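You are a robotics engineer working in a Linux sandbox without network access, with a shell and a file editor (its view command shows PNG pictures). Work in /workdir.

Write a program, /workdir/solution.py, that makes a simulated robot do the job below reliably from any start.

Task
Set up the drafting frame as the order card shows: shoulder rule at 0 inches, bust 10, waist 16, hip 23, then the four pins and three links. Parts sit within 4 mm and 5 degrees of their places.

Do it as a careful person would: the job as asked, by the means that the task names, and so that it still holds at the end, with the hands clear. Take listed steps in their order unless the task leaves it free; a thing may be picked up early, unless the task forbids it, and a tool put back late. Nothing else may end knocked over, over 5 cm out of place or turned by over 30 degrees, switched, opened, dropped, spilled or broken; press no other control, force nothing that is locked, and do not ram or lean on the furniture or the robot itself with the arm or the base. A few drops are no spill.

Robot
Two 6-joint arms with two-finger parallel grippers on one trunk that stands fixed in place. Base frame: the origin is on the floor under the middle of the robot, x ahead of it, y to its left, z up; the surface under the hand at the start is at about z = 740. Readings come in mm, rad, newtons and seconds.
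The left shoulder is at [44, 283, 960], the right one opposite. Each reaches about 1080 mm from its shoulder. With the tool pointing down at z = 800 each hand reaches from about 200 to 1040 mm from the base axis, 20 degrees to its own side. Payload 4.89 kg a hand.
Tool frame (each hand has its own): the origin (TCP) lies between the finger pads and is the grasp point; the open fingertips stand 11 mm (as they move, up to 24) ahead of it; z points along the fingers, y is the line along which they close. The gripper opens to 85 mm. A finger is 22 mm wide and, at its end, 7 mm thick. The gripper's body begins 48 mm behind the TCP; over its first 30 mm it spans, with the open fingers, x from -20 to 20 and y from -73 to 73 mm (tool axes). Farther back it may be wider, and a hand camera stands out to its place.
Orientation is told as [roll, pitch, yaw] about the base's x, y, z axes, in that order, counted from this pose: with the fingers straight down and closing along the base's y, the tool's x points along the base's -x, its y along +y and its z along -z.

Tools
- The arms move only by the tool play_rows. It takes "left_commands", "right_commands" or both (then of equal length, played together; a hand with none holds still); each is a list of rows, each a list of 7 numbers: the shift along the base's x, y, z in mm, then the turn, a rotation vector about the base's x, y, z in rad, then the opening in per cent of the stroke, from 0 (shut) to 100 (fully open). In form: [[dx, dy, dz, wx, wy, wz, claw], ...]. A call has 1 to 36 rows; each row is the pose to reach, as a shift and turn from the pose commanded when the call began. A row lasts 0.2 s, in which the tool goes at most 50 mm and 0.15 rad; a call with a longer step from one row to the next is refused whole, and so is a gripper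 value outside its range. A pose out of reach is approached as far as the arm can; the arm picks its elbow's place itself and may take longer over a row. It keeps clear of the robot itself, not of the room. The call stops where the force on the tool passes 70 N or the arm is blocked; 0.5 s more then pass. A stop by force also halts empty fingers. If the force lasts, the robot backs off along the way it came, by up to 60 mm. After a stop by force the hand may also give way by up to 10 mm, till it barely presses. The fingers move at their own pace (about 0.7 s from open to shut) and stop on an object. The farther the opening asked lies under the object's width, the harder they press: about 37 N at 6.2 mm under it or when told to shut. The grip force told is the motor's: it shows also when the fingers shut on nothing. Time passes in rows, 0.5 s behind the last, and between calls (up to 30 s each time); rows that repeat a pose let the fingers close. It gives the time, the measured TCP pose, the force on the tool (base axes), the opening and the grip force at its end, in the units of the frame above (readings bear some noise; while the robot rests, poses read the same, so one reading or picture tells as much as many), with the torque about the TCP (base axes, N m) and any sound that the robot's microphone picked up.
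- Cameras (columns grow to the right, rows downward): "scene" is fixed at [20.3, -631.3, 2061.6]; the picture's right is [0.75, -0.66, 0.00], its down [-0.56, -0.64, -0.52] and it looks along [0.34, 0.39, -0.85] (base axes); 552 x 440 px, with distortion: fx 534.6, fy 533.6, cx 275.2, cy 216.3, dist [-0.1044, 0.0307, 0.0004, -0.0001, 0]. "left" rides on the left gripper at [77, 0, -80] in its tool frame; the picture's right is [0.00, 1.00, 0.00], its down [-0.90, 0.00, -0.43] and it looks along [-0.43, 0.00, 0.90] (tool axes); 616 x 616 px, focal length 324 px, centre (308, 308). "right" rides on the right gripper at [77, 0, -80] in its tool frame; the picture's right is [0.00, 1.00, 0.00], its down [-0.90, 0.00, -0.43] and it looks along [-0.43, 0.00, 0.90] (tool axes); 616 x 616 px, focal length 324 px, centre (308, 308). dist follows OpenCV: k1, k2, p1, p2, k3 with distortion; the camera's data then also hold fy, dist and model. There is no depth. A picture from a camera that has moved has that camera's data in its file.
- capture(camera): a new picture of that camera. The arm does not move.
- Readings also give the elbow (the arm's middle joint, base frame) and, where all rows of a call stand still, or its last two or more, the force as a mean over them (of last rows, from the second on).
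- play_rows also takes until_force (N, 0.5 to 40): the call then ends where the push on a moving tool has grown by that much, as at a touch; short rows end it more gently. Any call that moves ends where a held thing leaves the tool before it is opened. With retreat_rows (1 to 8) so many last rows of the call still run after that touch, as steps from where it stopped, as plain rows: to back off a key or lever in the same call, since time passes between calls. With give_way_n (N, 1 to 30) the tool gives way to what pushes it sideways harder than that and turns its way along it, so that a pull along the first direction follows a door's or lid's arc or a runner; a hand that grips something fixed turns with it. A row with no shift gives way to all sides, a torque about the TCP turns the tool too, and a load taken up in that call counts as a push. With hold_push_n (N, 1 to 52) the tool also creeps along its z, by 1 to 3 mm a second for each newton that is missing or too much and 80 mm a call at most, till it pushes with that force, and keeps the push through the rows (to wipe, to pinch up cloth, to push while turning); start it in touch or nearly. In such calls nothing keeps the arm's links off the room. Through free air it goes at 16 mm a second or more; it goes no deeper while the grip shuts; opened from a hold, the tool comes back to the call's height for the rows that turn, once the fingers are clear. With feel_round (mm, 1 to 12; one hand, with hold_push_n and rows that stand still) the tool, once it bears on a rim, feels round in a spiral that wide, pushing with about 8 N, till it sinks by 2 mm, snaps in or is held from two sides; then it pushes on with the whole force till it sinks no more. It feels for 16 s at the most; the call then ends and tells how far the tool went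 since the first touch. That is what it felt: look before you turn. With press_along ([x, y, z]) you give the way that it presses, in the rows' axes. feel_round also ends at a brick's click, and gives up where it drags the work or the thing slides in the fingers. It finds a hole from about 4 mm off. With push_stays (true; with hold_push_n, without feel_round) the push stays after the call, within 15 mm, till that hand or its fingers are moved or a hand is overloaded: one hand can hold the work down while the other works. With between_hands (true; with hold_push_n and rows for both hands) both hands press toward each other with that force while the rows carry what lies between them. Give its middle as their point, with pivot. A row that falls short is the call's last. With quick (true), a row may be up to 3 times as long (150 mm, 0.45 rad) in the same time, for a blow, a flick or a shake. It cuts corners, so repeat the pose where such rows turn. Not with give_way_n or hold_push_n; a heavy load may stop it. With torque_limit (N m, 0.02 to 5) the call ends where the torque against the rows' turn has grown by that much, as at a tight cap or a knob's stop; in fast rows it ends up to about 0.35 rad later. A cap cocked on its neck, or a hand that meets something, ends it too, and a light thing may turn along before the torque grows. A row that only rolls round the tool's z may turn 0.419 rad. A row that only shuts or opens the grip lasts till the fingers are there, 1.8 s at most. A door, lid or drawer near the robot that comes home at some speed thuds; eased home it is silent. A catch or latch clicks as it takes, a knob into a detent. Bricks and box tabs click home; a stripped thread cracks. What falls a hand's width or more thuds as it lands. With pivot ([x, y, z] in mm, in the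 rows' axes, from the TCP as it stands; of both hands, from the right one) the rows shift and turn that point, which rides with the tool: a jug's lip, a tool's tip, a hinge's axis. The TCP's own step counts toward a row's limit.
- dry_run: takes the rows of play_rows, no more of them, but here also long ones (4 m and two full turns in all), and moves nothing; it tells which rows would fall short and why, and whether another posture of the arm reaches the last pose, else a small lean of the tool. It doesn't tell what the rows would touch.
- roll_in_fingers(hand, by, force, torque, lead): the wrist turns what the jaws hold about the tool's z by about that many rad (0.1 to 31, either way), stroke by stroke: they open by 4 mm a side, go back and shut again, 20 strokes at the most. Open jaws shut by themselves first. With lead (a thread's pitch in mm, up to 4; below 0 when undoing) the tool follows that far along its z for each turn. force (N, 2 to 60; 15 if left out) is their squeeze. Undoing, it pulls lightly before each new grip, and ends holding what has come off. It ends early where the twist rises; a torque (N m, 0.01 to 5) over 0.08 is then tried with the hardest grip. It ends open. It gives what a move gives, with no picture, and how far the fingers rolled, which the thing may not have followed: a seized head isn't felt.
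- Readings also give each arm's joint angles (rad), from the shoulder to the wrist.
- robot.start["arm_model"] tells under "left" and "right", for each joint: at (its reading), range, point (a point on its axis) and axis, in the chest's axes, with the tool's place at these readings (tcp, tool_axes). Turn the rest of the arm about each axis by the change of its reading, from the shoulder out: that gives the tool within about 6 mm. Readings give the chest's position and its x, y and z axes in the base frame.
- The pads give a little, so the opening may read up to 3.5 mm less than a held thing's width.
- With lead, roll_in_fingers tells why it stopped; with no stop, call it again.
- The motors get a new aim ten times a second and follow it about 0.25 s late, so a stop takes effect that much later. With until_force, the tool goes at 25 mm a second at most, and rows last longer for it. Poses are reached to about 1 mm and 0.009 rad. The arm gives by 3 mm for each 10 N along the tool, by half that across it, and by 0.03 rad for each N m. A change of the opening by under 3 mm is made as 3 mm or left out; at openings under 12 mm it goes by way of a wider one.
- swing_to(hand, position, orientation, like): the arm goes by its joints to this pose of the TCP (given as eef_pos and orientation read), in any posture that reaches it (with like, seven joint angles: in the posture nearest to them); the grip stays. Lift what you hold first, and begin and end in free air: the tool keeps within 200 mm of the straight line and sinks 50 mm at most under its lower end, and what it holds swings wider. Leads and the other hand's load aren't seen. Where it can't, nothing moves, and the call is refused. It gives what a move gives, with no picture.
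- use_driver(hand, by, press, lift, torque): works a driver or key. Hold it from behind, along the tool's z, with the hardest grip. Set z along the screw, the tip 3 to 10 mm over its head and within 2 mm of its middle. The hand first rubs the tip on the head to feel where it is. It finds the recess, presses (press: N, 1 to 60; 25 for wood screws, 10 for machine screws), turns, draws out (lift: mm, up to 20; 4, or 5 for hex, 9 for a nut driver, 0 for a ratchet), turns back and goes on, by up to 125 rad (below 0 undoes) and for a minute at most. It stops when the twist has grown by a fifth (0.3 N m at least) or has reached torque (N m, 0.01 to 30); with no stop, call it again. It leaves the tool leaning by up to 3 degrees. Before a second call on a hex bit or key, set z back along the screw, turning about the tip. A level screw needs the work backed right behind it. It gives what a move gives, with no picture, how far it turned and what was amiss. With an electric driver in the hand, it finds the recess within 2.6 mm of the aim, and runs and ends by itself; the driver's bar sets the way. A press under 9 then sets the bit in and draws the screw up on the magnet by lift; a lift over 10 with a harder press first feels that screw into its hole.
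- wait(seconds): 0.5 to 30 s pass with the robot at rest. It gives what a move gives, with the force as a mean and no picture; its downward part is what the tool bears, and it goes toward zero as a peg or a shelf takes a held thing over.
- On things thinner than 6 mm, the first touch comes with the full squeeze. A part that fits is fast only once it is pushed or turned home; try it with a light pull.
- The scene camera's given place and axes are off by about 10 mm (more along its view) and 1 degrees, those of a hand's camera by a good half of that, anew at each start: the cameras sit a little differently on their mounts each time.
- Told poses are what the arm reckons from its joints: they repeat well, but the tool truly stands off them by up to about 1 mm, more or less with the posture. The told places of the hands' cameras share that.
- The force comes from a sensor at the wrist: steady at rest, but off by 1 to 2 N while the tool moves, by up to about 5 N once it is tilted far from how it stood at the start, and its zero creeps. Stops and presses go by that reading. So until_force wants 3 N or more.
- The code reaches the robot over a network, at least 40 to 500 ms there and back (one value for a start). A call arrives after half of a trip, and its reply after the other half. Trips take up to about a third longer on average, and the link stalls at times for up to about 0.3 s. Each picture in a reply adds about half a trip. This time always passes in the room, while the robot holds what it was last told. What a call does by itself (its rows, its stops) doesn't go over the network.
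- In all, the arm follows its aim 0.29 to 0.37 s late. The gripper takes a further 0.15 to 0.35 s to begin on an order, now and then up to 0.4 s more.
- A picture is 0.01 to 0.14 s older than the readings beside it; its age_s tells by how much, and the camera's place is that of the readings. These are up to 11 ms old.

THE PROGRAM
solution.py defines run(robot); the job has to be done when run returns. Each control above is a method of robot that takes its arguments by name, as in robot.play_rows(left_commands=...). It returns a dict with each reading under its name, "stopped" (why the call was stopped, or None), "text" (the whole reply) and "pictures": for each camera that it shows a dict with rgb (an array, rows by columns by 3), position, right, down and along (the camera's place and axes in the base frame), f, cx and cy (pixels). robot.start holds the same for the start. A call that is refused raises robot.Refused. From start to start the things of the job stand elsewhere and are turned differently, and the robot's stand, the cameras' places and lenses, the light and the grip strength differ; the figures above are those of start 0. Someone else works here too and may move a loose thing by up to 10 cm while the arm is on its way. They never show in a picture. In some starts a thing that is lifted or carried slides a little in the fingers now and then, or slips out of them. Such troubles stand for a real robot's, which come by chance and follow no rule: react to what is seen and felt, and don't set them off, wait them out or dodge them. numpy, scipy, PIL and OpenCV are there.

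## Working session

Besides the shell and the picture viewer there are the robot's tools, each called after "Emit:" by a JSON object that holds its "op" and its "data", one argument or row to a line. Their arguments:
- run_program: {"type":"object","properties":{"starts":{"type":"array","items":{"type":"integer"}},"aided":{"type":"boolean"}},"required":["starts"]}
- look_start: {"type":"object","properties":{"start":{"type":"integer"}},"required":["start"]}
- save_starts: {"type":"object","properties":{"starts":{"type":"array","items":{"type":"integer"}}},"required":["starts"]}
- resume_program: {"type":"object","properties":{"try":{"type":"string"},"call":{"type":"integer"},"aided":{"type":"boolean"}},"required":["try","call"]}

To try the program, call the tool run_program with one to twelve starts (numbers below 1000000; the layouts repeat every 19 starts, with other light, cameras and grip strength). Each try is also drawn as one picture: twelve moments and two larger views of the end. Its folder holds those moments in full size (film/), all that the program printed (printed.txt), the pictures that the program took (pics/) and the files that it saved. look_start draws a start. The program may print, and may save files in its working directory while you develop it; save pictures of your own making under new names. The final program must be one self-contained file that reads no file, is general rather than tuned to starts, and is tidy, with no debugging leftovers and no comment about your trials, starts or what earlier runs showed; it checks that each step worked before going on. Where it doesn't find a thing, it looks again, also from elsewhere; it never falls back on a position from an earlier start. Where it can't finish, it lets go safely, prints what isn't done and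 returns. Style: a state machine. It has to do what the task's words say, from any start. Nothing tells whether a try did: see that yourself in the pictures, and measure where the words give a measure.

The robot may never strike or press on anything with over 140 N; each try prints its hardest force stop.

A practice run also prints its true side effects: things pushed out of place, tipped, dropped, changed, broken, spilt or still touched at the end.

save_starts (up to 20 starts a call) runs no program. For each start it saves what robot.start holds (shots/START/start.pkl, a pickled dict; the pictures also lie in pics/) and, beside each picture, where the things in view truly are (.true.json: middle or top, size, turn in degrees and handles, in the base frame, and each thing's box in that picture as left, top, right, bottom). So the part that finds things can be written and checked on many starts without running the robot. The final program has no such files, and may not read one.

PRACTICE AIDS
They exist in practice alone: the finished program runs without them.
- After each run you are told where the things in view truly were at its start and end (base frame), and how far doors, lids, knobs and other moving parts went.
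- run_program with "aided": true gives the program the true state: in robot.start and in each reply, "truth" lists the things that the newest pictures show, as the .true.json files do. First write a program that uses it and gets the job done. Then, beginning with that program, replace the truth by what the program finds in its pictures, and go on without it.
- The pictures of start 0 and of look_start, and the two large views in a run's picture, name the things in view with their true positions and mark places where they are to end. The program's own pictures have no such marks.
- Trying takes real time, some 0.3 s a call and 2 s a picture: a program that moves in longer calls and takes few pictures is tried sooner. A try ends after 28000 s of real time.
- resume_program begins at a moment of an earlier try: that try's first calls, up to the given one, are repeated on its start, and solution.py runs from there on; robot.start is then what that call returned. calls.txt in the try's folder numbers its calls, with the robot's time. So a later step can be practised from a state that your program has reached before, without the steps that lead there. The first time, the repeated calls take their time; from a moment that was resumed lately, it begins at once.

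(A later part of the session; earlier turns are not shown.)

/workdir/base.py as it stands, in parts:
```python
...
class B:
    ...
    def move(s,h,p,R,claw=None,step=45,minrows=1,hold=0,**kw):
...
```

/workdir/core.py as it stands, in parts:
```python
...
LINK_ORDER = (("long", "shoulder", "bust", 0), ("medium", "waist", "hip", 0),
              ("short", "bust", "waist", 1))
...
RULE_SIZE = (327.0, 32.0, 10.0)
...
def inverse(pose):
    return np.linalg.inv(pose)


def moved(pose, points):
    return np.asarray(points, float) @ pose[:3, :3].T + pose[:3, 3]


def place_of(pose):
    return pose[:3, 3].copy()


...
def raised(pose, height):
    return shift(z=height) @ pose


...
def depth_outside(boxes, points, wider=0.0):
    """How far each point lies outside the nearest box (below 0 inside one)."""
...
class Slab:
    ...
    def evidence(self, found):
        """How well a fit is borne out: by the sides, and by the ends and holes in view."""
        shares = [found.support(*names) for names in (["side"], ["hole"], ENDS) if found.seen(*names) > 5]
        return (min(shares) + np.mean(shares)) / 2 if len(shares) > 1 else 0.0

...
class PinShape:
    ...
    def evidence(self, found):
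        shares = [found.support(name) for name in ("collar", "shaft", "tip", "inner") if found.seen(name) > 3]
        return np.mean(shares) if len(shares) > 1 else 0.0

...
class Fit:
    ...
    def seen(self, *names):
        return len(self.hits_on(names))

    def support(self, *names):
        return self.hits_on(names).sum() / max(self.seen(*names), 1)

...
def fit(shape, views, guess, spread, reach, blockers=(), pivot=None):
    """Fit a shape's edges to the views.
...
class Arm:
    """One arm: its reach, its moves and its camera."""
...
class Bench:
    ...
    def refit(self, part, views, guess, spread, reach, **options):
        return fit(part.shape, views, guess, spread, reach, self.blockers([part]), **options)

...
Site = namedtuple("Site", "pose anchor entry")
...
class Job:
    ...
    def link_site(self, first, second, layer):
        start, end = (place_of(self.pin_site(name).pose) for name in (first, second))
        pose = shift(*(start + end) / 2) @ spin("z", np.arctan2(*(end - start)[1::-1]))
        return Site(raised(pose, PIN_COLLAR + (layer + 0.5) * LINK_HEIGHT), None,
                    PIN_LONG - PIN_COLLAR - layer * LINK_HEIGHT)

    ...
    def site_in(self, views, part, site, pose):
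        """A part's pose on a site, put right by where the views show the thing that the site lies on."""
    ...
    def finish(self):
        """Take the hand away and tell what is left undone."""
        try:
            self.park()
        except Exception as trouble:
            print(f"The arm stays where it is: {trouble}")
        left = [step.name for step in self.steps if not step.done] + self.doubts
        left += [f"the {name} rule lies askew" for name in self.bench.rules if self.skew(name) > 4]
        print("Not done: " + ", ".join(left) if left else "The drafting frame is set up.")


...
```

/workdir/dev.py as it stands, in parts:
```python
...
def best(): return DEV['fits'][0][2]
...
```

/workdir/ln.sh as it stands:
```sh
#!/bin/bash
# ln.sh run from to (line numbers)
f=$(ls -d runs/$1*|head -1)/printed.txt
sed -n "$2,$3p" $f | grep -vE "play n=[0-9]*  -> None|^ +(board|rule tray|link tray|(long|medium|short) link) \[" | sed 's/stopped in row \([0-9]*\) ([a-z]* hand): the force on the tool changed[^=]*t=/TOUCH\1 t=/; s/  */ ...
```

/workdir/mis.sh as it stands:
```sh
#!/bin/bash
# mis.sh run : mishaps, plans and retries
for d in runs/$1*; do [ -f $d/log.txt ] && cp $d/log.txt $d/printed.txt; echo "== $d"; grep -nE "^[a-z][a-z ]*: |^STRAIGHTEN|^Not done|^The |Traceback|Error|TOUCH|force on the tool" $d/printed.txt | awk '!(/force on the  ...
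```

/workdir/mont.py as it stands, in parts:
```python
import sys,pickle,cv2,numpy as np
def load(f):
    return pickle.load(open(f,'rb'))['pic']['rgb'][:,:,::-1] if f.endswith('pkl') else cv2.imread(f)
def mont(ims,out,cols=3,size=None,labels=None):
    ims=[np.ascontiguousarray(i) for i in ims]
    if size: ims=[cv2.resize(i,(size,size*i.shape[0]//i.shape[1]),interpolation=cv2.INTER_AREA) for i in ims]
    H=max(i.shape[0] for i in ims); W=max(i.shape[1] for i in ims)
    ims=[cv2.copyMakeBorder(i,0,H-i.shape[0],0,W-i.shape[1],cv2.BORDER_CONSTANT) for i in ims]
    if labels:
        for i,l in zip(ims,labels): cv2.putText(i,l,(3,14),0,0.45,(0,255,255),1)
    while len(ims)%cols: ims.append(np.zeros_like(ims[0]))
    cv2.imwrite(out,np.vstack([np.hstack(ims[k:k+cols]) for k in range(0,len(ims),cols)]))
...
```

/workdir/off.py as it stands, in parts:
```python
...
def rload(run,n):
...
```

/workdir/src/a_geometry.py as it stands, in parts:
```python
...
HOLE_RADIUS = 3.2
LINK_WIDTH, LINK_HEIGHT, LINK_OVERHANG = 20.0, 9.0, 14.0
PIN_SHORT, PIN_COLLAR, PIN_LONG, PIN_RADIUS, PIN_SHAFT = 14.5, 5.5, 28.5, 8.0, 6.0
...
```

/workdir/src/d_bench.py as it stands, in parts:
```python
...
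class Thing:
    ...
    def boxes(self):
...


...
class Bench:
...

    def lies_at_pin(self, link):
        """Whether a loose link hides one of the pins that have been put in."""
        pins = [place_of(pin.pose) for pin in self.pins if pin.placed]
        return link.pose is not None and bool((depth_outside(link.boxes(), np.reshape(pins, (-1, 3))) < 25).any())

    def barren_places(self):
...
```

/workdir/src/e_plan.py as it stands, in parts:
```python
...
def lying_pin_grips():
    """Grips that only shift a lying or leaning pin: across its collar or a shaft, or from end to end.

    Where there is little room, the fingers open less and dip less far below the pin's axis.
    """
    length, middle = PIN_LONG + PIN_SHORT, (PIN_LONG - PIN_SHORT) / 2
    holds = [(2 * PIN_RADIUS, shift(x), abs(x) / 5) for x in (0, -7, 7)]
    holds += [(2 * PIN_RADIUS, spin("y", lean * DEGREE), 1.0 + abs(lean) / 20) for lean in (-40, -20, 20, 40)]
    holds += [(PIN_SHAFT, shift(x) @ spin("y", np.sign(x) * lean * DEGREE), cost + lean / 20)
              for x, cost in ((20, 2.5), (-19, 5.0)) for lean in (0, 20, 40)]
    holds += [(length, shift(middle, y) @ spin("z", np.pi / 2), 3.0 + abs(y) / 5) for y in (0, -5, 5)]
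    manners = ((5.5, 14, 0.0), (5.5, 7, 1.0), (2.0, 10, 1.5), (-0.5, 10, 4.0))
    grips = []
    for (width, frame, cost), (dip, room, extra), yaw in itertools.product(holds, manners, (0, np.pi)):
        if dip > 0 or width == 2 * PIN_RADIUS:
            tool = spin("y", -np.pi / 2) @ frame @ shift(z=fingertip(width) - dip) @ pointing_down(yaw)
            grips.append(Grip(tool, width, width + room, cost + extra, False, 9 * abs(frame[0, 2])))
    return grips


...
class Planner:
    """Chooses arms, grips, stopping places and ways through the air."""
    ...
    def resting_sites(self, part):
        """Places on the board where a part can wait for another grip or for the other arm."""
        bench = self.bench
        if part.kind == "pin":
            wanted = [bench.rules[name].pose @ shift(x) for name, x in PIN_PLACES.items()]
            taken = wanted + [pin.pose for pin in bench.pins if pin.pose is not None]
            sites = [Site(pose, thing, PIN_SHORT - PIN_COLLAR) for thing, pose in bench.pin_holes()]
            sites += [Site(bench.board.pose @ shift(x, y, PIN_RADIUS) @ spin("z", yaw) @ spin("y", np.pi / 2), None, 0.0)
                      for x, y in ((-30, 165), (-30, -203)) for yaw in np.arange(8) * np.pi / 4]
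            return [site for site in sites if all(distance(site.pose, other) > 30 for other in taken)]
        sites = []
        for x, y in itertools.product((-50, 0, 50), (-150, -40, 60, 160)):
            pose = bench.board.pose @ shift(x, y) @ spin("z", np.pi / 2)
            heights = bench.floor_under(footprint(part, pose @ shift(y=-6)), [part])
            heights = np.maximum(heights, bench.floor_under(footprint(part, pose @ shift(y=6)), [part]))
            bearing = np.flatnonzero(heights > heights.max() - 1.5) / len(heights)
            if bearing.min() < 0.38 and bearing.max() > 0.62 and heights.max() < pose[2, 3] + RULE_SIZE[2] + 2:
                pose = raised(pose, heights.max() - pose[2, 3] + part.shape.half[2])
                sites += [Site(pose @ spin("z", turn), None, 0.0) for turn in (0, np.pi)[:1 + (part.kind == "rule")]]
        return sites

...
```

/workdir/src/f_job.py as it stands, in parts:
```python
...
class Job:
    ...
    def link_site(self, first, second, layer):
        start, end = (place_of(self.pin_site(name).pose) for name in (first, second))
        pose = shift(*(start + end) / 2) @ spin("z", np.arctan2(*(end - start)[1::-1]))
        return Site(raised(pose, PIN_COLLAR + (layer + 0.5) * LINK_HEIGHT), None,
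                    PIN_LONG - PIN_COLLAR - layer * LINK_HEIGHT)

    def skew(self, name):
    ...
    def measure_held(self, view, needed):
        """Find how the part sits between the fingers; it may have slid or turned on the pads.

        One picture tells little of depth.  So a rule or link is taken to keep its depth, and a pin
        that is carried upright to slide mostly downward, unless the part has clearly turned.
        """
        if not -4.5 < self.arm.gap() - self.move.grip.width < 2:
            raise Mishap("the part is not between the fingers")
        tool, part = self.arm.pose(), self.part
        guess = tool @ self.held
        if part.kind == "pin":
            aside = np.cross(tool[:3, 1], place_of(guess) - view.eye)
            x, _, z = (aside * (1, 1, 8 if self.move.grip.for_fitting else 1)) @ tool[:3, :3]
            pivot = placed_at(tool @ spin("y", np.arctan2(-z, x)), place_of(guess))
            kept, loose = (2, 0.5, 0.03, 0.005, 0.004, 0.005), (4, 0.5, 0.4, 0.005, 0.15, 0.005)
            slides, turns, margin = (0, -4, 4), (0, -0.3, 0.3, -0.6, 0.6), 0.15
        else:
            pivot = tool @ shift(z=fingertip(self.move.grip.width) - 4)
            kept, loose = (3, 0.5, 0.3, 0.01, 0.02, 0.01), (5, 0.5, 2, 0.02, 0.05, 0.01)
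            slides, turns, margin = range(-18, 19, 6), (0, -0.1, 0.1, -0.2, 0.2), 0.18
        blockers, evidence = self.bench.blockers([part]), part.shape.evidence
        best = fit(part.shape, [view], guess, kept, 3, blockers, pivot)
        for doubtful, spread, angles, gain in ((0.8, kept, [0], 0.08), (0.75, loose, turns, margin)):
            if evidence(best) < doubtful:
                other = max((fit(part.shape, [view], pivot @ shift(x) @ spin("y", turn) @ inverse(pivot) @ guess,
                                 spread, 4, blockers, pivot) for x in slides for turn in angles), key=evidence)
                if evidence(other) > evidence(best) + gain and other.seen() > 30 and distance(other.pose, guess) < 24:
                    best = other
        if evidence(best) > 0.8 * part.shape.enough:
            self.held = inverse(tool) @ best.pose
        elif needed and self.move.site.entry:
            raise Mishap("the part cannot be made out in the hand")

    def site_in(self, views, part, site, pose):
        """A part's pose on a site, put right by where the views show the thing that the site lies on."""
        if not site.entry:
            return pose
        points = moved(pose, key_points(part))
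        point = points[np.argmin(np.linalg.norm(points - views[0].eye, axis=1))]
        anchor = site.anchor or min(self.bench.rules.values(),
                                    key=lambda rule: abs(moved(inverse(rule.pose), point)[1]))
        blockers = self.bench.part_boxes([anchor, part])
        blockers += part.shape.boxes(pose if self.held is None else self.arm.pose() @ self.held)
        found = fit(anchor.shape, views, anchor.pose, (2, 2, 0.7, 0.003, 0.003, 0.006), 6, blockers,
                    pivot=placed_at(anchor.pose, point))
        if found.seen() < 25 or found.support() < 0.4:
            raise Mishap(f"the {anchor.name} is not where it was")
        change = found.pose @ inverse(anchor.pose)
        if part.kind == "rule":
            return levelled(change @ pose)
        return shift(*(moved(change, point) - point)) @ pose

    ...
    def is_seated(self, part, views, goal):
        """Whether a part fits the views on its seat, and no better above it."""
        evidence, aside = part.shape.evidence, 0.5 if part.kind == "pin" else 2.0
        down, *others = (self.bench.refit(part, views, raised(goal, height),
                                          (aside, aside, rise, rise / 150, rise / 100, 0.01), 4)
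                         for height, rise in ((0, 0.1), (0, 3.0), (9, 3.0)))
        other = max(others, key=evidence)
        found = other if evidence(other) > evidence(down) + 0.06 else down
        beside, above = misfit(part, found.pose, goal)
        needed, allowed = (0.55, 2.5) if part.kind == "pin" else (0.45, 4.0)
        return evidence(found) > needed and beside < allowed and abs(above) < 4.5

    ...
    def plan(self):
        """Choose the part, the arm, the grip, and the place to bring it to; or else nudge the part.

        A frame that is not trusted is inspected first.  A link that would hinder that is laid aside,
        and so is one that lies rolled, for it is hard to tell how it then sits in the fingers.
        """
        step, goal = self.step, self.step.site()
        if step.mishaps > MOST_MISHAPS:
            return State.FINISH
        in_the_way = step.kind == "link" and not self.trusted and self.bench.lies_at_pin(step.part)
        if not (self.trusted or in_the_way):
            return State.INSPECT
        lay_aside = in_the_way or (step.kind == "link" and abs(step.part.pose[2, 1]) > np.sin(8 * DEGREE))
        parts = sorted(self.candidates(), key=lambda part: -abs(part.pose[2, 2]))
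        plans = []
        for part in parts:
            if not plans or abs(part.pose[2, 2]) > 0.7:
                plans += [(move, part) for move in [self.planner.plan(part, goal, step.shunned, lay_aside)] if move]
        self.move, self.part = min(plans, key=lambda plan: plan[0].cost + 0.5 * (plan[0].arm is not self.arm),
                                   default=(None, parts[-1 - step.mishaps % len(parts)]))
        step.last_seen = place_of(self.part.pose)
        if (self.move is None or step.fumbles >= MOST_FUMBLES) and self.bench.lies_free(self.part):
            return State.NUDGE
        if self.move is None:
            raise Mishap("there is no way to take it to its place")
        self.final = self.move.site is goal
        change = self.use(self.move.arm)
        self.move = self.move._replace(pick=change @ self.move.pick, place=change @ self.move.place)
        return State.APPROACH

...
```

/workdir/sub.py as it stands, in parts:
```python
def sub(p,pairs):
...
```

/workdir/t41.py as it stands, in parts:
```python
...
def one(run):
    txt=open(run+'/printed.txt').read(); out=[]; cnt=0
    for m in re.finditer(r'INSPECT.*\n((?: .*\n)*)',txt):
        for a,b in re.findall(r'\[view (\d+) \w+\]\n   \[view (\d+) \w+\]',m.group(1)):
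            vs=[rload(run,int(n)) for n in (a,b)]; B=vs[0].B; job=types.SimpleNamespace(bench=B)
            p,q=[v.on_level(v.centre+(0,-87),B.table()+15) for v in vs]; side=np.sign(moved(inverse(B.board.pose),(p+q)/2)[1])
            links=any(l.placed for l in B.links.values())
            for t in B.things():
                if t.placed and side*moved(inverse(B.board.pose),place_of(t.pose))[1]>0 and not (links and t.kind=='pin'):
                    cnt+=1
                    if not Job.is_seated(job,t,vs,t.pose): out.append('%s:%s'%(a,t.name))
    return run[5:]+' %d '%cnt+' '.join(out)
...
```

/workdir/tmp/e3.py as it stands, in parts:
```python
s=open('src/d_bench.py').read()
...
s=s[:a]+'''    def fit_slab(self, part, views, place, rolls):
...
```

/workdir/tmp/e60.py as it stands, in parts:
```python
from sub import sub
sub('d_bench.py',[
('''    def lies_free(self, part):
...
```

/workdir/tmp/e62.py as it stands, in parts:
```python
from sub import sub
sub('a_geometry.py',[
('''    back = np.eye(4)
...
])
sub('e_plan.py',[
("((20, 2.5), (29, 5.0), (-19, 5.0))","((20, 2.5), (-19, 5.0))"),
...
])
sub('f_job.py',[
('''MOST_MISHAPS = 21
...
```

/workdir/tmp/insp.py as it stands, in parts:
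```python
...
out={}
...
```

```bash
cd /workdir; ./mis.sh 020 >/dev/null; n=$(grep -n "medium link: DROPPED" runs/020_start120/printed.txt | cut -d: -f1); W=210 ./ln.sh 020_start120 $n $((n+400)) | grep -v "^ *misfit\|refit .* rule\|skew\|refit pin\|site" | head -90
```

```text
medium link: DROPPED
RECOVER medium link t=478
FIND medium link t=481
 [view 107 right]
 [view 108 right]
 update 3.0s
PLAN medium link t=486
 plan 0.0s medium link cost 7.0 right grip [-15.7 0 20.8] r[180 0 180] gap 36 pick [801.6 -359 765.5] r[-1.6 -4 -54.2] place [757.6 -146.4 768.4] r[0 0 90.5] entry 0.0
APPROACH medium link t=486
 [view 109 right]
 refit medium link [801.2 -359.3 766.5] r[2.7 3.7 125.8] far end:23/1.00 near end:23/0.87 side:140/0.96 T [802, -360, 767] turn -54.0 tilt 5
 refit medium link [801.3 -359.2 766.5] r[1.6 3.8 125.8] far end:23/1.00 near end:23/0.87 side:140/0.96 T [802, -360, 767] turn -54.0 tilt 5
 refit medium link [801.3 -359.2 766 ] r[1.6 4 125.8] far end:23/1.00 near end:23/0.91 side:140/0.94 T [802, -360, 767] turn -54.0 tilt 5
 refit medium link [801.2 -359.2 766.3] r[2.4 3.9 125.8] far end:23/1.00 near end:23/0.87 side:140/0.96 T [802, -360, 767] turn -54.0 tilt 5
 refit medium link [801.2 -359.2 766.3] r[2.4 3.9 125.8] far end:23/1.00 near end:23/0.91 side:140/0.96 T [802, -360, 767] turn -54.0 tilt 5
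GRASP medium link t=491
 play n=11 {'until_force': 6} -> None t=495 tcp [791.8 -344.5 785.9] err [-0.1 0.3 -0.1] [1 3 4] F [-0.3 0 0.6] gap 35.6
 [view 110 right]
 held [0.4 -0.2 0 ] r[0.1 -0.2 -0.3] | world [801.5 -359.5 792.1] r[-2.4 -4 -54.2] | near end:23/1.00 side:92/1.00 1/1.00 T [803, -360, 792] turn -54.0 tilt 5
CARRY medium link t=499
ALIGN medium link t=505
 [view 111 right]
 held [0.5 -0.1 -0.9] r[0 0.8 -0.2] | world [758 -146.8 777.6] r[-0.2 1 90.7] | near end:23/1.00 side:95/0.98 1/0.98 T [759, -147, 777] turn 91.0 tilt 1
LOWER medium link t=505
 play n=6 {'until_force': 6} -> None t=507 tcp [758 -162.8 790.1] err [0.4 -0.2 1.9] [8 -2 3] F [-1 -0.3 5.3] gap 20.0
 [view 112 right]
 held [0.5 -0.1 -1 ] r[-0.1 0.3 -0.1] | world [758 -146.5 768.4] r[-0.3 0 90.8] | near end:23/1.00 side:93/0.98 1/0.98 T [759, -147, 768] turn 91.0 tilt 0
RELEASE medium link t=507
VERIFY medium link t=512
 [view 113 right]
 refit medium link [758.1 -146.4 768.8] r[-2.7 0.2 90.8] far end:23/0.96 near end:23/1.00 side:140/0.97 T [759, -147, 768] turn 91.0 tilt 0
 refit medium link [758 -146.4 768.7] r[-0.3 0.2 90.8] far end:23/0.91 near end:23/1.00 side:140/0.97 T [759, -147, 768] turn 91.0 tilt 0
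 refit medium link [758 -146.5 768.4] r[-0.3 0 90.8] far end:23/0.91 near end:23/0.96 side:140/0.97 T [759, -147, 768] turn 91.0 tilt 0
 refit medium link [758 -146.5 768.4] r[0 0 90.8] far end:23/0.91 near end:23/0.96 side:140/0.97 T [759, -147, 768] turn 91.0 tilt 0
 refit medium link [758 -146.5 768.4] r[0 0 90.8] far end:23/0.91 near end:23/0.96 side:140/0.97 T [759, -147, 768] turn 91.0 tilt 0
PLAN medium link t=512
 plan 0.0s medium link cost 6.9 right grip [-15.7 0 20.8] r[180 0 180] gap 36 pick [758 -146.5 768.4] r[0 0 90.8] place [757.6 -146.4 768.4] r[0 0 90.5] entry 0.0
APPROACH medium link t=512
 [view 114 right]
 refit medium link [758.2 -146.5 769.1] r[-2.1 0.5 90.8] far end:23/0.96 near end:23/0.96 side:140/0.96 T [759, -147, 768] turn 91.0 tilt 0
 refit medium link [758 -146.6 768.5] r[0 0.2 90.8] far end:23/0.96 near end:23/0.91 side:140/0.97 T [759, -147, 768] turn 91.0 tilt 0
 refit medium link [758 -146.6 768.4] r[0 0 90.8] far end:23/0.96 near end:23/0.91 side:140/0.96 T [759, -147, 768] turn 91.0 tilt 0
 refit medium link [758 -146.6 768.3] r[0 0 90.8] far end:23/0.96 near end:23/0.91 side:140/0.96 T [759, -147, 768] turn 91.0 tilt 0
 refit medium link [758 -146.6 768.3] r[0 0 90.8] far end:23/0.96 near end:23/0.91 side:140/0.96 T [759, -147, 768] turn 91.0 tilt 0
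GRASP medium link t=513
 play n=11 {'until_force': 6} -> None t=517 tcp [758.3 -162.6 789 ] err [0.1 -0.3 -0.2] [-3 -1 3] F [-0.1 0.2 0.7] gap 36.0
 [view 115 right]
 held [0.2 -0.1 0 ] r[0 -0.1 -0.1] | world [758 -146.8 794.4] r[0 0.1 90.8] | near end:23/0.96 side:91/1.00 1/0.97 T [759, -147, 795] turn 91.0 tilt 0
CARRY medium link t=520
ALIGN medium link t=522
 [view 116 right]
 held [0.3 -0.1 -0.2] r[0 0 -0.2] | world [758.3 -146.6 778.1] r[-0.2 0.2 90.8] | near end:23/1.00 side:92/1.00 1/1.00 T [759, -147, 779] turn 91.0 tilt 0
LOWER medium link t=522
 play n=6 {'until_force': 6} -> None t=524 tcp [758.2 -162.9 789 ] err [0.6 -0.3 1.4] [-2 -3 4] F [-0.4 0.3 3.7] gap 20.0
 [view 117 right]
 held [0.2 -0.1 -0.2] r[0 0 -0.2] | world [758.1 -146.8 768 ] r[-0.2 0.2 90.8] | near end:23/1.00 side:92/1.00 1/1.00 T [759, -147, 768] turn 91.0 tilt 0
RELEASE medium link t=524
VERIFY medium link t=528
 [view 118 right]
 refit medium link [757.6 -146.4 768.8] r[-3.4 0.2 90.8] far end:23/0.96 near end:23/0.96 side:140/0.96 T [759, -147, 768] turn 91.0 tilt 0
 refit medium link [757.4 -146.5 768.6] r[-0.2 0.1 90.8] far end:23/0.96 near end:23/0.96 side:140/0.96 T [759, -147, 768] turn 91.0 tilt 0
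 refit medium link [757.4 -146.4 768.5] r[-0.2 0.1 90.8] far end:23/0.87 near end:23/0.96 side:140/0.96 T [759, -147, 768] turn 91.0 tilt 0
 refit medium link [757.4 -146.5 768.5] r[0 0 90.8] far end:23/0.96 near end:23/1.00 side:140/0.96 T [759, -147, 768] turn 91.0 tilt 0
 refit medium link [757.4 -146.5 768.5] r[0 0 90.8] far end:23/0.96 near end:23/1.00 side:140/0.96 T [759, -147, 768] turn 91.0 tilt 0
PLAN medium link t=528
 plan 0.0s medium link cost 6.9 right grip [-15.7 0 20.8] r[180 0 180] gap 36 pick [757.4 -146.5 768.5] r[0 0 90.8] place [757.6 -146.4 768.4] r[0 0 90.5] entry 0.0
APPROACH medium link t=528
 [view 119 right]
 refit medium link [757.7 -146.5 768.8] r[-2.6 0.1 90.8] far end:23/0.91 near end:23/1.00 side:140/0.96 T [759, -147, 768] turn 91.0 tilt 0
 refit medium link [757.5 -146.5 768.6] r[0 0 90.8] far end:23/0.91 near end:23/1.00 side:140/0.95 T [759, -147, 768] turn 91.0 tilt 0
 refit medium link [757.5 -146.5 768.5] r[0 0 90.8] far end:23/0.91 near end:23/1.00 side:140/0.95 T [759, -147, 768] turn 91.0 tilt 0
 refit medium link [757.5 -146.5 768.5] r[0 0 90.8] far end:23/0.91 near end:23/1.00 side:140/0.97 T [759, -147, 768] turn 91.0 tilt 0
 refit medium link [757.5 -146.5 768.5] r[0 0 90.8] far end:23/0.91 near end:23/1.00 side:140/0.96 T [759, -147, 768] turn 91.0 tilt 0
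GRASP medium link t=529
 play n=11 {'until_force': 6} -> None t=533 tcp [758.2 -162.3 788.5] err [0.4 -0.1 -0.9] [-3 -1 2] F [-0.5 0.1 0.3] gap 36.0
 [view 120 right]
 held [0 -0.1 0.4] r[0 -0.3 -0.1] | world [757.8 -146.7 794.4] r[0 -0.2 90.8] | near end:23/0.96 side:92/0.99 1/0.96 T [759, -147, 794] turn 91.0 tilt 0
CARRY medium link t=536
ALIGN medium link t=538
 [view 121 right]
 held [0 -0.1 0.2] r[0 -0.3 -0.1] | world [758 -146.6 778.3] r[0 -0.1 90.8] | near end:23/0.96 side:91/1.00 1/0.97 T [759, -147, 779] turn 91.0 tilt 0
LOWER medium link t=538
 play n=6 {'until_force': 6} -> None t=540 tcp [758 -162.5 788.9] err [0.4 -0.5 2 ] [3 -3 5] F [-0.8 0 5.1] gap 20.0
 [view 122 right]
 held [0 -0.1 0.1] r[0 -0.1 -0.1] | world [757.9 -146.8 768.2] r[-0.2 0.1 90.8] | near end:23/1.00 side:91/0.99 1/0.99 T [759, -147, 769] turn 91.0 tilt 0
RELEASE medium link t=540
VERIFY medium link t=544
 [view 123 right]
 refit medium link [757.8 -146.6 768.9] r[-1.6 0.1 90.8] far end:23/0.96 near end:23/0.91 side:140/0.97 T [759, -147, 768] turn 91.0 tilt 0
 refit medium link [757.7 -146.6 768.8] r[-0.2 0.1 90.8] far end:23/0.96 near end:23/0.91 side:140/0.96 T [759, -147, 768] turn 91.0 tilt 0
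```

```bash
cd /workdir && n=$(grep -n "long link: it is no" runs/020_start122/printed.txt | cut -d: -f1); W=210 ./ln.sh 020_start122 $((n-12)) $((n+60)) | grep -v "^ *misfit\|refit .* rule\|skew\|refit pin\|site" | head -60; grep -n "link \[" runs/020_start122/printed.txt | grep -v "refit\|plan" | sed 's/  */ /g' | cut -c1-150 | head -20
```

```text
CHOOSE t=443
PLAN long link t=443
 plan 0.0s long link cost 0.9 right grip [-48.5 0 20.8] r[180 0 180] gap 36 pick [651.6 -425.5 762 ] r[0 0 -0.5] place [764 119.2 779.7] r[0 0 104] entry 23.0
APPROACH long link t=443
 [view 98 right]
 refit long link [651.6 -425.5 762 ] r[0 0 -0.5] near end:23/0.00 side:170/0.00 T [629, -447, 760] turn 0.0 tilt 0
 refit long link [651.6 -425.5 762 ] r[0 0 -0.5] near end:23/0.00 side:170/0.00 T [629, -447, 760] turn 0.0 tilt 0
 refit long link [651.6 -425.5 762 ] r[0 0 -0.5] near end:23/0.00 side:170/0.00 T [629, -447, 760] turn 0.0 tilt 0
 refit long link [651.6 -425.5 760.8] r[0 0 -0.5] near end:23/0.00 side:170/0.00 T [629, -447, 760] turn 0.0 tilt 0
 refit long link [651.6 -425.5 760.8] r[0 0 -0.5] near end:23/0.00 side:170/0.00 T [629, -447, 760] turn 0.0 tilt 0
long link: it is no longer where it was
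RECOVER long link t=447
FIND long link t=450
 [view 99 right]
 [view 100 right]
 update 3.8s
PLAN long link t=454
 plan 0.1s long link None
NUDGE long link t=454
nudge: long link right tip [109 -1 5] by [-60 1 0] [629.5 -446.4 761.8] r[-0.1 0 -0.7] 0.2s
 play n=7 {'until_force': 4} -> TOUCH7 t=462 tcp [738.4 -447.7 789.1] err [0.4 -0.1 5.1] [-3 0 5] F [0 0 1.9] gap 0.0
 play n=14 {'hold_push_n': 6} -> None t=466 tcp [680.2 -447.2 789 ] err [2.2 -0.3 -0.2] [-2 -5 3] F [3.8 0.5 6.1] gap 0.0
FIND long link t=468
 [view 101 right]
 [view 102 right]
 update 3.3s
PLAN long link t=472
INSPECT long link t=472
 [view 103 right]
 [view 104 right]
 [view 105 right]
 [view 106 right]
 [view 107 right]
 [view 108 right]
300: long link [ 651.6 -425.5 762. ] r[-0. -0. -0.5] TRUE [650.0, -425.0, 760.0] turn 0.0 tilt 0
301: medium link [ 650.5 -524.8 762.1] r[ 0. 0. -0.5] TRUE [650.0, -525.0, 760.0] turn 0.0 tilt 0
302: short link [ 650.9 -475.1 762.4] r[ 0.1 0.4 -0.4] TRUE [650.0, -475.0, 760.0] turn 0.0 tilt 0
304: long link [ 651.6 -425.5 762. ] r[-0. -0. -0.5] TRUE [650.0, -425.0, 760.0] turn 0.0 tilt 0
305: medium link [ 650.5 -524.8 762.1] r[ 0. 0. -0.5] TRUE [650.0, -525.0, 760.0] turn 0.0 tilt 0
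306: short link [ 650.9 -475.1 762.4] r[ 0.1 0.4 -0.4] TRUE [650.0, -475.0, 760.0] turn 0.0 tilt 0
576: long link [ 629.5 -446.4 761.8] r[-0.1 -0. -0.7] TRUE [629.0, -447.0, 760.0] turn 0.0 tilt 0
577: medium link [ 649.5 -523.9 762.4] r[-0. 0. -0.5] TRUE [650.0, -525.0, 760.0] turn 0.0 tilt 0
578: short link [ 649.6 -474.4 762.1] r[-0.1 0. -0.6] TRUE [650.0, -475.0, 760.0] turn 0.0 tilt 0
592: long link [ 585.8 -446.9 761.6] r[-0. 0. -0.3] TRUE [586.0, -447.0, 760.0] turn 0.0 tilt 0
593: medium link [ 649.5 -523.9 762.4] r[-0. 0. -0.5] TRUE [645.0, -525.0, 760.0] turn 0.0 tilt 0
594: short link [ 646.1 -475.7 761.5] r[-0. 0.1 -0.3] TRUE [645.0, -475.0, 760.0] turn 0.0 tilt 0
```

```bash
cd /workdir && n=$(grep -n "waist pin: it is no" runs/020_start121/printed.txt | cut -d: -f1); W=210 ./ln.sh 020_start121 $((n-6)) $((n+75)) | grep -v "^ *misfit\|refit .* rule\|skew" | awk '!/refit pin/ || (++n%40==1)' | head -50; echo; for n in $(grep -n "cannot be made out" runs/020_start123/printed.txt | cut -d: -f1); do W=210 ./ln.sh 020_start123 $((n-14)) $((n+10)); echo; done
```

```text
 refit pin [535.2 -573 747.2] r[167.4 90 175 ] collar:47/0.00 inner:36/0.11 shaft:20/0.00 tip:10/0.00 T [462, -542, 748] turn 80.0 tilt 90
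waist pin: it is no longer where it was
RECOVER waist pin t=554
FIND waist pin t=560
 [view 87 right]
 [view 88 right]
 update 0.1s
 pin [734.9 -103.7 762.9] r[-177 90 93.9] [0.02 -1 0 ] T [785, 93, 776] turn -103.0 tilt 0
 update 6.4s
 pin [734.9 -103.7 762.9] r[-177 90 93.9] [0.02 -1 0 ] T [785, 93, 776] turn -103.0 tilt 0
 pin [453.9 -540.8 748.7] r[-5.4 90 -14.9] [0.99 -0.17 0 ] T [462, -542, 748] turn 80.0 tilt 90
PLAN waist pin t=571
 plan 6.6s pin cost 12.8 right grip [-20.5 0 27.5] r[-180 -70 -0] gap 16 pick [453.9 -540.8 748.7] r[0 90 -9.5] place [529.9 -470.6 762.4] r[0 0 150.2] entry 9.0
APPROACH waist pin t=571
 [view 89 right]
GRASP waist pin t=592
 play n=11 {'until_force': 6} -> None t=598 tcp [480.3 -544.5 769.6] err [-0.2 0.6 0.6] [8 -3 5] F [0.8 -0.8 -0.4] gap 15.5
 [view 90 right]
 held [0.9 0 0.4] r[0.2 0.1 -0.5] | world [453.4 -540.4 773.2] r[111.3 89.9 102.5] | collar:4/1.00 inner:3/1.00 tip:4/1.00 1/1.00 T [462, -542, 773] turn 83.0 tilt 90
CARRY waist pin t=602
ALIGN waist pin t=612
 [view 91 right]
 held [0.6 -0.1 0.2] r[0.3 0.2 -0.5] | world [529.6 -470.4 781.7] r[-0.2 0 150.4] | collar:4/0.75 inner:3/1.00 tip:4/0.50 19/1.00 T [530, -470, 789] turn 177.0 tilt 1
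 site EXC hole:8/1.00 near end:12/1.00 side:1/1.00
waist pin: the link tray is not where it was
RECOVER waist pin t=612
 play n=26 {'until_force': 5} -> TOUCH9 t=625 tcp [481.1 -545.2 767.9] err [0.7 -0.1 74.2] [8 -3 4] F [1 -0.5 -0.4] gap 6.1
FIND waist pin t=631
 [view 92 right]
 [view 93 right]
 update 0.1s
 pin [734.9 -103.7 762.9] r[-177 90 93.9] [0.02 -1 0 ] T [785, 93, 776] turn -103.0 tilt 0
 update 2.7s
 pin [734.9 -103.7 762.9] r[-177 90 93.9] [0.02 -1 0 ] T [785, 93, 776] turn -103.0 tilt 0
 pin [453.4 -535.7 748.5] r[178.8 90 172.1] [0.99 -0.12 0 ] T [461, -537, 748] turn -96.0 tilt 90
PLAN waist pin t=641
INSPECT waist pin t=641
 [view 94 right]
 [view 95 right]
 [view 96 right]
 [view 97 right]
 [view 98 left]
 [view 99 left]

APPROACH waist pin t=675
 [view 142 right]
 refit pin [949.6 -398.8 747.8] r[0.2 90 -89.9] collar:38/1.00 inner:32/0.84 shaft:13/1.00 tip:7/0.57 T [950, -405, 748] turn -1.0 tilt 90
GRASP waist pin t=684
 play n=11 {'until_force': 6} -> None t=688 tcp [950.1 -426 768.2] err [0.5 0.3 -0.2] [-3 3 1] F [0.8 -0.7 -0.8] gap 16.1
 [view 143 right]
 held [0 0 0.1] r[0.1 0.2 0.1] | world [950 -398.9 773.8] r[-71.2 89.9 -161.3] | collar:3/1.00 inner:3/1.00 tip:4/1.00 19/0.80 T [950, -405, 774] turn 1.0 tilt 90
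CARRY waist pin t=691
ALIGN waist pin t=700
 [view 144 right]
 held EXC [0 0 0.1] r[0.1 0.2 0.1] | world [821.1 -282.2 788.8] r[0.1 0 104.5] | collar:3/1.00 inner:3/1.00 tip:4/0.50 19/0.90 T [822, -281, 796] turn -85.0 tilt 1
waist pin: the part cannot be made out in the hand
RECOVER waist pin t=700
 play n=26 {'until_force': 5} -> TOUCH9 t=710 tcp [949.7 -426 768.4] err [0.1 0.3 76.1] [0 0 -3] F [0.8 -1.1 -0.5] gap 6.0
FIND waist pin t=715
 [view 145 right]
 [view 146 right]
 update 0.3s
 pin [748.4 -342.7 748.1] r[1 90 -14.1] [0.97 -0.26 0 ] T [760, -344, 748] turn 74.0 tilt 90

APPROACH hip pin t=853
 [view 173 right]
 refit pin [942.2 -356.3 747.4] r[1.7 90 -88.6] collar:38/1.00 inner:32/0.69 shaft:14/1.00 tip:6/0.33 T [942, -363, 748] turn 179.0 tilt 90
GRASP hip pin t=870
 play n=11 {'until_force': 6} -> None t=874 tcp [941.8 -383.8 767.3] err [-0.3 0 -0.5] [2 2 1] F [0.6 -0.3 -0.6] gap 16.3
 [view 174 right]
 held [-0.5 0 0 ] r[0.1 -0.1 0.1] | world [942 -356.5 773.4] r[-41.5 89.8 -131.7] | collar:3/1.00 inner:3/0.67 tip:3/1.00 19/0.90 T [942, -363, 774] turn 179.0 tilt 90
CARRY hip pin t=877
ALIGN hip pin t=886
 [view 175 right]
 held EXC [-0.5 0 0 ] r[0.1 -0.1 0.1] | world [822.2 -282.4 788.4] r[-0.1 0 104.5] | collar:3/1.00 inner:3/1.00 tip:4/0.75 19/1.00 T [823, -282, 796] turn 60.0 tilt 0
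hip pin: the part cannot be made out in the hand
RECOVER hip pin t=886
 play n=26 {'until_force': 5} -> TOUCH9 t=897 tcp [941.8 -384 767.3] err [-0.2 -0.2 75.4] [2 0 -2] F [0.5 0 -0.2] gap 6.0
FIND hip pin t=901
 [view 176 right]
 [view 177 right]
 update 1.0s
 update 0.2s
```

```bash
cd /workdir && cat > tmp/e63.py <<'EOF'
from sub import sub
sub('d_bench.py',[
('''    def lies_at_pin(self, link):
        """Whether a loose link hides one of the pins that have been put in."""
        pins = [place_of(pin.pose) for pin in self.pins if pin.placed]
        return link.pose is not None and bool((depth_outside(link.boxes(), np.reshape(pins, (-1, 3))) < 25).any())
''','''    def room_to_pins(self, slab, pose):
        """How far a rule or link at a pose lies from the nearest of the pins that have been put in."""
        pins = np.reshape([place_of(pin.pose) for pin in self.pins if pin.placed], (-1, 3))
        return depth_outside(slab.shape.boxes(pose), pins).min(initial=np.inf)
'''),
])
sub('e_plan.py',[
("((20, 2.5), (-19, 5.0))","((20, 4.0), (-19, 5.5))"),
('''            if bearing.min() < 0.38 and bearing.max() > 0.62 and heights.max() < pose[2, 3] + RULE_SIZE[2] + 2:
                pose = raised(pose, heights.max() - pose[2, 3] + part.shape.half[2])
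''','''            rise = heights.max() - pose[2, 3]
            pose = raised(pose, rise + part.shape.half[2])
            if (bearing.min() < 0.38 and bearing.max() > 0.62 and rise < RULE_SIZE[2] + 2
                    and bench.room_to_pins(part, pose) > 30):
'''),
])
sub('f_job.py',[
('''        in_the_way = step.kind == "link" and not self.trusted and self.bench.lies_at_pin(step.part)
''','''        in_the_way = (step.kind == "link" and not self.trusted
                      and self.bench.room_to_pins(step.part, step.part.pose) < 25)
'''),
('''        best = fit(part.shape, [view], guess, kept, 3, blockers, pivot)
''','''        best = fit(part.shape, [view], guess, kept, 3, blockers, pivot)
        if part.kind == "pin" and not self.move.grip.for_fitting and best.seen() < 30:
            return
'''),
('''        that is carried upright to slide mostly downward, unless the part has clearly turned.
''','''        that is carried upright to slide mostly downward, unless the part has clearly turned.
        A pin that is held by its shaft can be hidden by the fingers.
'''),
("if found.seen() < 25 or found.support() < 0.4:","if found.seen() < 15 or found.support() < 0.4:"),
])
EOF
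PYTHONPATH=. python3 tmp/e63.py; python3 build.py; python3 tmp/insp.py 020; cat > t46.py <<'EOF'
from off import *
v=rload('runs/020_start120',113); B=v.B
class R: start=pickle.load(open('shots/6/start.pkl','rb'))
P=Planner(B,{s:Arm(R,s) for s in ('right','left')})
for n,l in B.links.items():
    print(n,[np.round(place_of(inverse(B.board.pose)@s.pose)).tolist() for s in P.resting_sites(l)])
EOF
python3 t46.py
```

```text
extra views runs/020_start122/printed.txt 828
extra views runs/020_start123/printed.txt 1830
extra views runs/020_start124/printed.txt 1043
rule 208 [[0.6, 1.1, 1.8, 1.9], [0.0, 0.1, 0.1, 1.2]]
pin 95 [[0.4, 0.8, 1.0, 1.0], [0.0, 1.1, 1.6, 1.6]]
link 35 [[0.8, 1.8, 4.1, 4.8], [0.1, 2.8, 5.8, 6.0]]
long [[-50.0, -150.0, 14.0], [-50.0, -40.0, 14.0], [-50.0, 160.0, 14.0], [0.0, -150.0, 14.0], [0.0, -40.0, 14.0], [0.0, 160.0, 14.0]]
medium [[-50.0, -40.0, 14.0], [0.0, -40.0, 14.0]]
short [[-50.0, -40.0, 14.0], [-50.0, 160.0, 4.0], [0.0, -40.0, 14.0], [0.0, 160.0, 4.0]]
```

```bash
cd /workdir && W=200 ./ln.sh 020_start122 815 834; echo; W=200 ./ln.sh 020_start123 1817 1836; echo; W=200 ./ln.sh 020_start124 1030 1049
```

```text
 refit shoulder rule [659.4 241.7 761.2] r[0.6 0.5 2.4] far end:28/1.00 hole:154/0.93 side:136/0.97 T [658, 242, 759] turn -87.0 tilt 0
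 refit shoulder rule [659.4 241.6 761.3] r[0.5 0.5 2.4] far end:28/1.00 hole:154/0.93 side:136/0.98 T [658, 242, 759] turn -87.0 tilt 0
 misfit [1.87 0.04] [1.7 0.9 0.1] r[0 0 0]
 refit bust rule [669.5 -11.1 760.5] r[-0.1 -0.1 2.3] far end:14/1.00 hole:126/0.75 side:102/0.97 T [670, -12, 759] turn -87.0 tilt 0
 skew bust 0.7
 refit bust rule [669.7 -11.7 759.3] r[0 0 2.5] far end:14/1.00 hole:126/0.75 side:103/0.85 T [670, -12, 759] turn -87.0 tilt 0
 refit bust rule [669.7 -10.9 760.8] r[-1.4 0.3 2.1] far end:14/1.00 hole:126/0.71 side:102/0.97 T [670, -12, 759] turn -87.0 tilt 0
 refit bust rule [669.7 -10.8 761 ] r[-1.2 0.4 2 ] far end:14/1.00 hole:126/0.71 side:102/0.97 T [670, -12, 759] turn -87.0 tilt 0
 misfit [0.22 0.06] [0.1 -0.3 0.1] r[0 0 -0]
 site [0.2 1.3 1.5] r[0 0 0] far end:28/1.00 hole:154/0.91 side:136/0.98
 refit long link [765.5 117.5 781.2] r[0 0 -75.8] far end:1/1.00 near end:29/0.72 side:328/0.51 T [763, 119, 778] turn 104.0 tilt 0
 refit long link [766.9 120.1 770.9] r[1.3 1.9 -75.6] near end:30/0.63 side:319/0.84 T [763, 119, 778] turn 104.0 tilt 0
 refit long link [764.2 116.9 786.2] r[3.9 1.8 -75.4] far end:1/1.00 near end:41/0.15 side:328/0.60 T [763, 119, 778] turn 104.0 tilt 0
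 misfit [2.76 -6.02] [-0.3 1.8 -10.3] r[1.3 1.9 0.4]
 [view 132 right]
 site [0.1 0 1.3] r[0 0 0] far end:14/1.00 hole:126/0.74 side:102/0.97
 refit long link [764.3 117.3 780.9] r[0 0 -76.4] near end:40/0.80 side:483/0.62 T [763, 119, 778] turn 104.0 tilt 0
 refit long link [763.6 118.5 782.9] r[3.4 -1.9 -76.7] far end:30/0.27 near end:42/0.81 side:493/0.65 T [763, 119, 778] turn 104.0 tilt 0
 refit long link [762.2 120.5 787.4] r[1.5 -1.2 -76.7] far end:41/0.34 near end:57/0.12 side:498/0.68 T [763, 119, 778] turn 104.0 tilt 0
 misfit [1.03 -0.01] [1.9 -0.2 -0.1] r[0 0 -0.4]

 refit medium link [888.3 -194.2 774 ] r[3.7 -1.4 -67.9] far end:30/0.77 near end:4/0.75 side:233/0.61 T [886, -193, 778] turn -67.0 tilt 0
 misfit [4.79 -4.01] [2.2 2.9 -7.7] r[3.5 -2.2 -0.9]
 [view 268 right]
 site [0.2 0.7 0.3] r[0 0 0] far end:5/0.60 hole:224/0.93 side:203/0.99
 refit medium link [885.3 -194 779.8] r[0 0 -67] far end:41/0.83 near end:9/0.56 side:368/0.79 T [886, -193, 778] turn -67.0 tilt 0
 refit medium link [885.8 -194.3 778.8] r[2 0.6 -66.8] far end:39/0.92 near end:9/0.89 side:365/0.76 T [886, -193, 778] turn -67.0 tilt 0
 refit medium link [885.2 -194.1 784.1] r[9.5 3 -66.4] far end:40/0.93 near end:59/0.19 side:377/0.64 T [886, -193, 778] turn -67.0 tilt 0
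 misfit [1.26 -0.04] [0.3 -1.1 -0.1] r[0 0 0.1]
 site [0 0 0.1] r[0 0 -0] far end:28/1.00 hole:153/0.92 side:230/0.96
 refit short link [873.3 -27.9 788.7] r[0 0 -108.3] far end:42/0.79 near end:15/0.93 side:184/0.74 T [874, -26, 787] turn -108.0 tilt 0
 refit short link [873.4 -27.8 788.3] r[-0.1 0 -108.3] far end:43/0.79 near end:15/0.93 side:184/0.73 T [874, -26, 787] turn -108.0 tilt 0
 refit short link [874 -27.6 795.4] r[-2.5 -0.1 -108.4] far end:46/0.20 near end:22/0.32 side:182/0.75 T [874, -26, 787] turn -108.0 tilt 0
 misfit [0.33 -0.04] [0.7 0.1 0 ] r[0 0 0.2]
 [view 269 left]
 [view 270 left]
 refit shoulder rule [774.5 304.2 758.8] r[0 0.1 -0.2] far end:28/1.00 hole:143/0.99 side:114/0.98 T [774, 305, 759] turn -90.0 tilt 0
 skew shoulder 0.1
 refit shoulder rule [774.5 304.2 758.8] r[0 0 -0.3] far end:28/1.00 hole:143/0.99 side:114/0.98 T [774, 305, 759] turn -90.0 tilt 0
 refit shoulder rule [774.6 304.1 759.2] r[0.3 0.3 -0.1] far end:28/1.00 hole:143/1.00 side:114/0.98 T [774, 305, 759] turn -90.0 tilt 0
 refit shoulder rule [774.6 304.1 759.3] r[0.3 0.4 -0.1] far end:28/1.00 hole:143/1.00 side:115/0.97 T [774, 305, 759] turn -90.0 tilt 0

 refit shoulder rule [678.9 309.1 761 ] r[0.7 0.5 -0.1] far end:28/1.00 hole:154/0.94 side:134/0.99 T [678, 309, 759] turn -90.0 tilt 0
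 refit shoulder rule [678.9 309.1 761.1] r[0.6 0.5 -0.1] far end:28/1.00 hole:154/0.94 side:134/0.99 T [678, 309, 759] turn -90.0 tilt 0
 misfit [1.71 0.07] [1.5 0.4 0 ] r[0 0 -0.2]
 refit bust rule [676.6 56.3 760.2] r[0 0.2 -0.1] far end:23/0.91 hole:156/0.99 side:141/0.95 T [677, 56, 759] turn -90.0 tilt 0
 skew bust 1.1
 refit bust rule [676.6 56.2 760.2] r[0 0 0] far end:23/0.91 hole:156/0.98 side:141/0.96 T [677, 56, 759] turn -90.0 tilt 0
 refit bust rule [676.7 56.6 760.7] r[-0.6 0.6 -0.4] far end:23/0.87 hole:154/0.93 side:139/0.95 T [677, 56, 759] turn -90.0 tilt 0
 refit bust rule [676.9 57 762 ] r[-0.4 1.3 -0.5] far end:23/0.87 hole:154/0.81 side:138/0.72 T [677, 56, 759] turn -90.0 tilt 0
 misfit [1.17 0.11] [-0.5 0.5 0 ] r[0 0 -0.2]
 site [0.3 1.5 0.3] r[0 0 -0] far end:28/1.00 hole:154/0.95 side:135/0.99
 refit long link [778 181.4 780.9] r[0 0 -78.8] near end:34/0.79 side:333/0.46 T [778, 183, 778] turn 101.0 tilt 0
 refit long link [778.4 182.9 775.6] r[-0.4 0 -78.9] near end:32/0.69 side:333/0.84 T [778, 183, 778] turn 101.0 tilt 0
 refit long link [777.6 181.8 786.1] r[3.1 -0.5 -79 ] far end:1/1.00 near end:37/0.16 side:333/0.67 T [778, 183, 778] turn 101.0 tilt 0
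 misfit [1.01 -5.33] [-0.5 -0.5 -5.4] r[-0.4 0 -0.2]
 [view 162 left]
 site [0.3 1.5 0.3] r[0 0 -0] far end:28/1.00 hole:154/0.95 side:135/0.99
 refit long link [777.9 181.4 780.9] r[0 0 -78.8] near end:34/0.82 side:483/0.61 T [778, 183, 778] turn 101.0 tilt 0
 refit long link [777.6 182.3 778.6] r[-1.2 0.1 -78.9] near end:33/0.97 side:485/0.74 T [778, 183, 778] turn 101.0 tilt 0
 refit long link [778.2 180.8 783.6] r[-0.6 -0.8 -78.9] far end:3/0.67 near end:32/0.75 side:481/0.70 T [778, 183, 778] turn 101.0 tilt 0
 misfit [1.96 -2.15] [0 -1.4 -2.3] r[-1.2 0.1 -0.2]
```

```bash
cd /workdir && cat > t47.py <<'EOF'
# link seat height in the last inspection
from off import *
import re,sys
class R: start=pickle.load(open('shots/6/start.pkl','rb'))
rows=[]
for run in sorted(sum((glob.glob('runs/'+p+'*') for p in sys.argv[1:]),[])):
    txt=open(run+'/printed.txt').read()
    if 'is set up' not in txt: continue
    last=txt[txt.rindex('\nINSPECT'):]
    for m in re.finditer(r'\[view (\d+) \w+\]\n   \[view (\d+) \w+\]\n    refit',last):
        vs=[rload(run,int(n)) for n in m.groups()]
        J=Job(R); J.bench=B=vs[0].B
        side=np.sign(moved(inverse(B.board.pose),(vs[0].eye+vs[1].eye)/2)[1])
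        for name,a,b,layer in LINK_ORDER:
            L=B.links[name]
            if side*moved(inverse(B.board.pose),place_of(L.pose))[1]<0: continue
            site=J.link_site(a,b,layer); goal=J.site_in(vs,L,site,L.pose)
            s=[B.refit(L,vs,raised(goal,h),(2,2,0.1,0.001,0.001,0.01),4) for h in range(-5,2)]
            e=[F.support('side') for F in s]; rows.append(e)
            print(run[9:],name,'z %.1f'%goal[2,3],np.round(e,2),np.round([L.shape.evidence(F) for F in s],2))
print(np.mean(rows,axis=0))
EOF
python3 t47.py 019 020; grep -h -A4 "^LOWER .* link" runs/020*/printed.txt | grep misfit | awk '{print $3,$4}' | tr -d '[]' | awk '{printf "%s ", $1}'
```

```text
start117 medium z 779.1 [0.84 0.86 0.82 0.82 0.81 0.82 0.81] [0.67 0.82 0.85 0.87 0.83 0.75 0.72]
start117 short z 788.1 [0.43 0.49 0.8  0.82 0.82 0.78 0.42] [0.44 0.53 0.81 0.86 0.86 0.8  0.45]
start117 long z 778.8 [0.9  0.88 0.87 0.87 0.84 0.68 0.48] [0.69 0.86 0.88 0.89 0.86 0.71 0.53]
start118 medium z 780.0 [0.65 0.67 0.74 0.79 0.85 0.86 0.87] [0.62 0.66 0.75 0.8  0.86 0.81 0.79]
start118 short z 789.0 [0.53 0.49 0.55 0.78 0.77 0.76 0.54] [0.42 0.45 0.55 0.79 0.8  0.79 0.58]
start118 long z 779.1 [0.62 0.72 0.84 0.8  0.77 0.76 0.78] [0.64 0.71 0.85 0.85 0.82 0.81 0.78]
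start119 medium z 780.1 [0.86 0.84 0.8  0.81 0.79 0.78 0.72] [0.72 0.76 0.81 0.85 0.83 0.83 0.74]
start119 short z 789.1 [0.49 0.68 0.75 0.78 0.76 0.5  0.76] [0.49 0.67 0.8  0.82 0.79 0.56 0.6 ]
start119 long z 779.9 [0.83 0.89 0.9  0.9  0.91 0.92 0.91] [0.71 0.78 0.9  0.92 0.92 0.92 0.82]
start121 medium z 780.7 [0.6  0.61 0.66 0.75 0.82 0.85 0.85] [0.61 0.65 0.7  0.81 0.83 0.86 0.8 ]
start121 short z 789.7 [0.53 0.53 0.48 0.77 0.81 0.8  0.78] [0.44 0.46 0.48 0.75 0.84 0.82 0.79]
start121 long z 780.7 [0.55 0.7  0.84 0.88 0.88 0.87 0.87] [0.56 0.65 0.84 0.83 0.85 0.76 0.7 ]
start122 medium z 780.7 [0.77 0.88 0.81 0.82 0.84 0.84 0.82] [0.78 0.82 0.82 0.84 0.85 0.85 0.8 ]
start122 short z 789.7 [0.82 0.89 0.91 0.85 0.69 0.79 0.77] [0.66 0.66 0.68 0.7  0.54 0.51 0.54]
start122 long z 781.2 [0.69 0.61 0.57 0.55 0.49 0.51 0.53] [0.67 0.63 0.61 0.65 0.57 0.57 0.57]
start123 medium z 779.8 [0.57 0.55 0.55 0.53 0.51 0.51 0.5 ] [0.59 0.59 0.61 0.64 0.62 0.62 0.59]
start123 short z 788.8 [0.45 0.42 0.63 0.73 0.74 0.74 0.76] [0.43 0.45 0.65 0.77 0.76 0.76 0.72]
start123 long z 779.3 [0.91 0.88 0.78 0.77 0.79 0.8  0.8 ] [0.82 0.86 0.84 0.82 0.83 0.81 0.79]
start124 medium z 780.0 [0.68 0.69 0.72 0.73 0.71 0.71 0.63] [0.63 0.72 0.75 0.77 0.74 0.73 0.59]
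start124 short z 789.0 [0.48 0.44 0.75 0.79 0.8  0.78 0.67] [0.46 0.46 0.76 0.83 0.81 0.79 0.62]
start124 long z 781.0 [0.83 0.83 0.8  0.72 0.59 0.46 0.49] [0.72 0.72 0.77 0.78 0.69 0.54 0.53]
[0.67 0.69 0.74 0.77 0.76 0.74 0.7 ]
0.81 0.19 0.03 0.64 0.24 0.3 0.32 0.05 0.91 0.77 0.64 0.91 0.62 0.89 0.97 1.45 0.58 0.81 1.38 0.01 0.64 0.56 1.21 0.61 0.95 1.26 0.9 0.52 0.57 2.18 0.44 0.61 2.76 0.4 1.48 0.96 0.66 0.59 0.66 0.82 0.1 0.22 
```

```bash
cd /workdir && cat > tmp/e64.py <<'EOF'
from sub import sub
sub('a_geometry.py',[
("LINK_WIDTH, LINK_HEIGHT, LINK_OVERHANG = 20.0, 9.0, 14.0","LINK_WIDTH, LINK_HEIGHT, LINK_OVERHANG, LINK_SEAT = 20.0, 9.0, 14.0, 4.0"),
])
sub('f_job.py',[
('''        return Site(raised(pose, PIN_COLLAR + (layer + 0.5) * LINK_HEIGHT), None,
                    PIN_LONG - PIN_COLLAR - layer * LINK_HEIGHT)
''','''        rise = LINK_SEAT + layer * LINK_HEIGHT
        return Site(raised(pose, rise + LINK_HEIGHT / 2), None, PIN_LONG - rise)
'''),
("and beside < allowed and abs(above) < 4.5","and beside < allowed and -6.5 < above < 4.5"),
])
EOF
PYTHONPATH=. python3 tmp/e64.py; python3 build.py dev.py stress.py tmp/params.py && python3 -c "import solution" && cp -r src tmp/src_021; df -h /workdir | tail -1; du -sh runs
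```

```text
/dev/vda        252G   14G   68G  17% /
13G	runs
```

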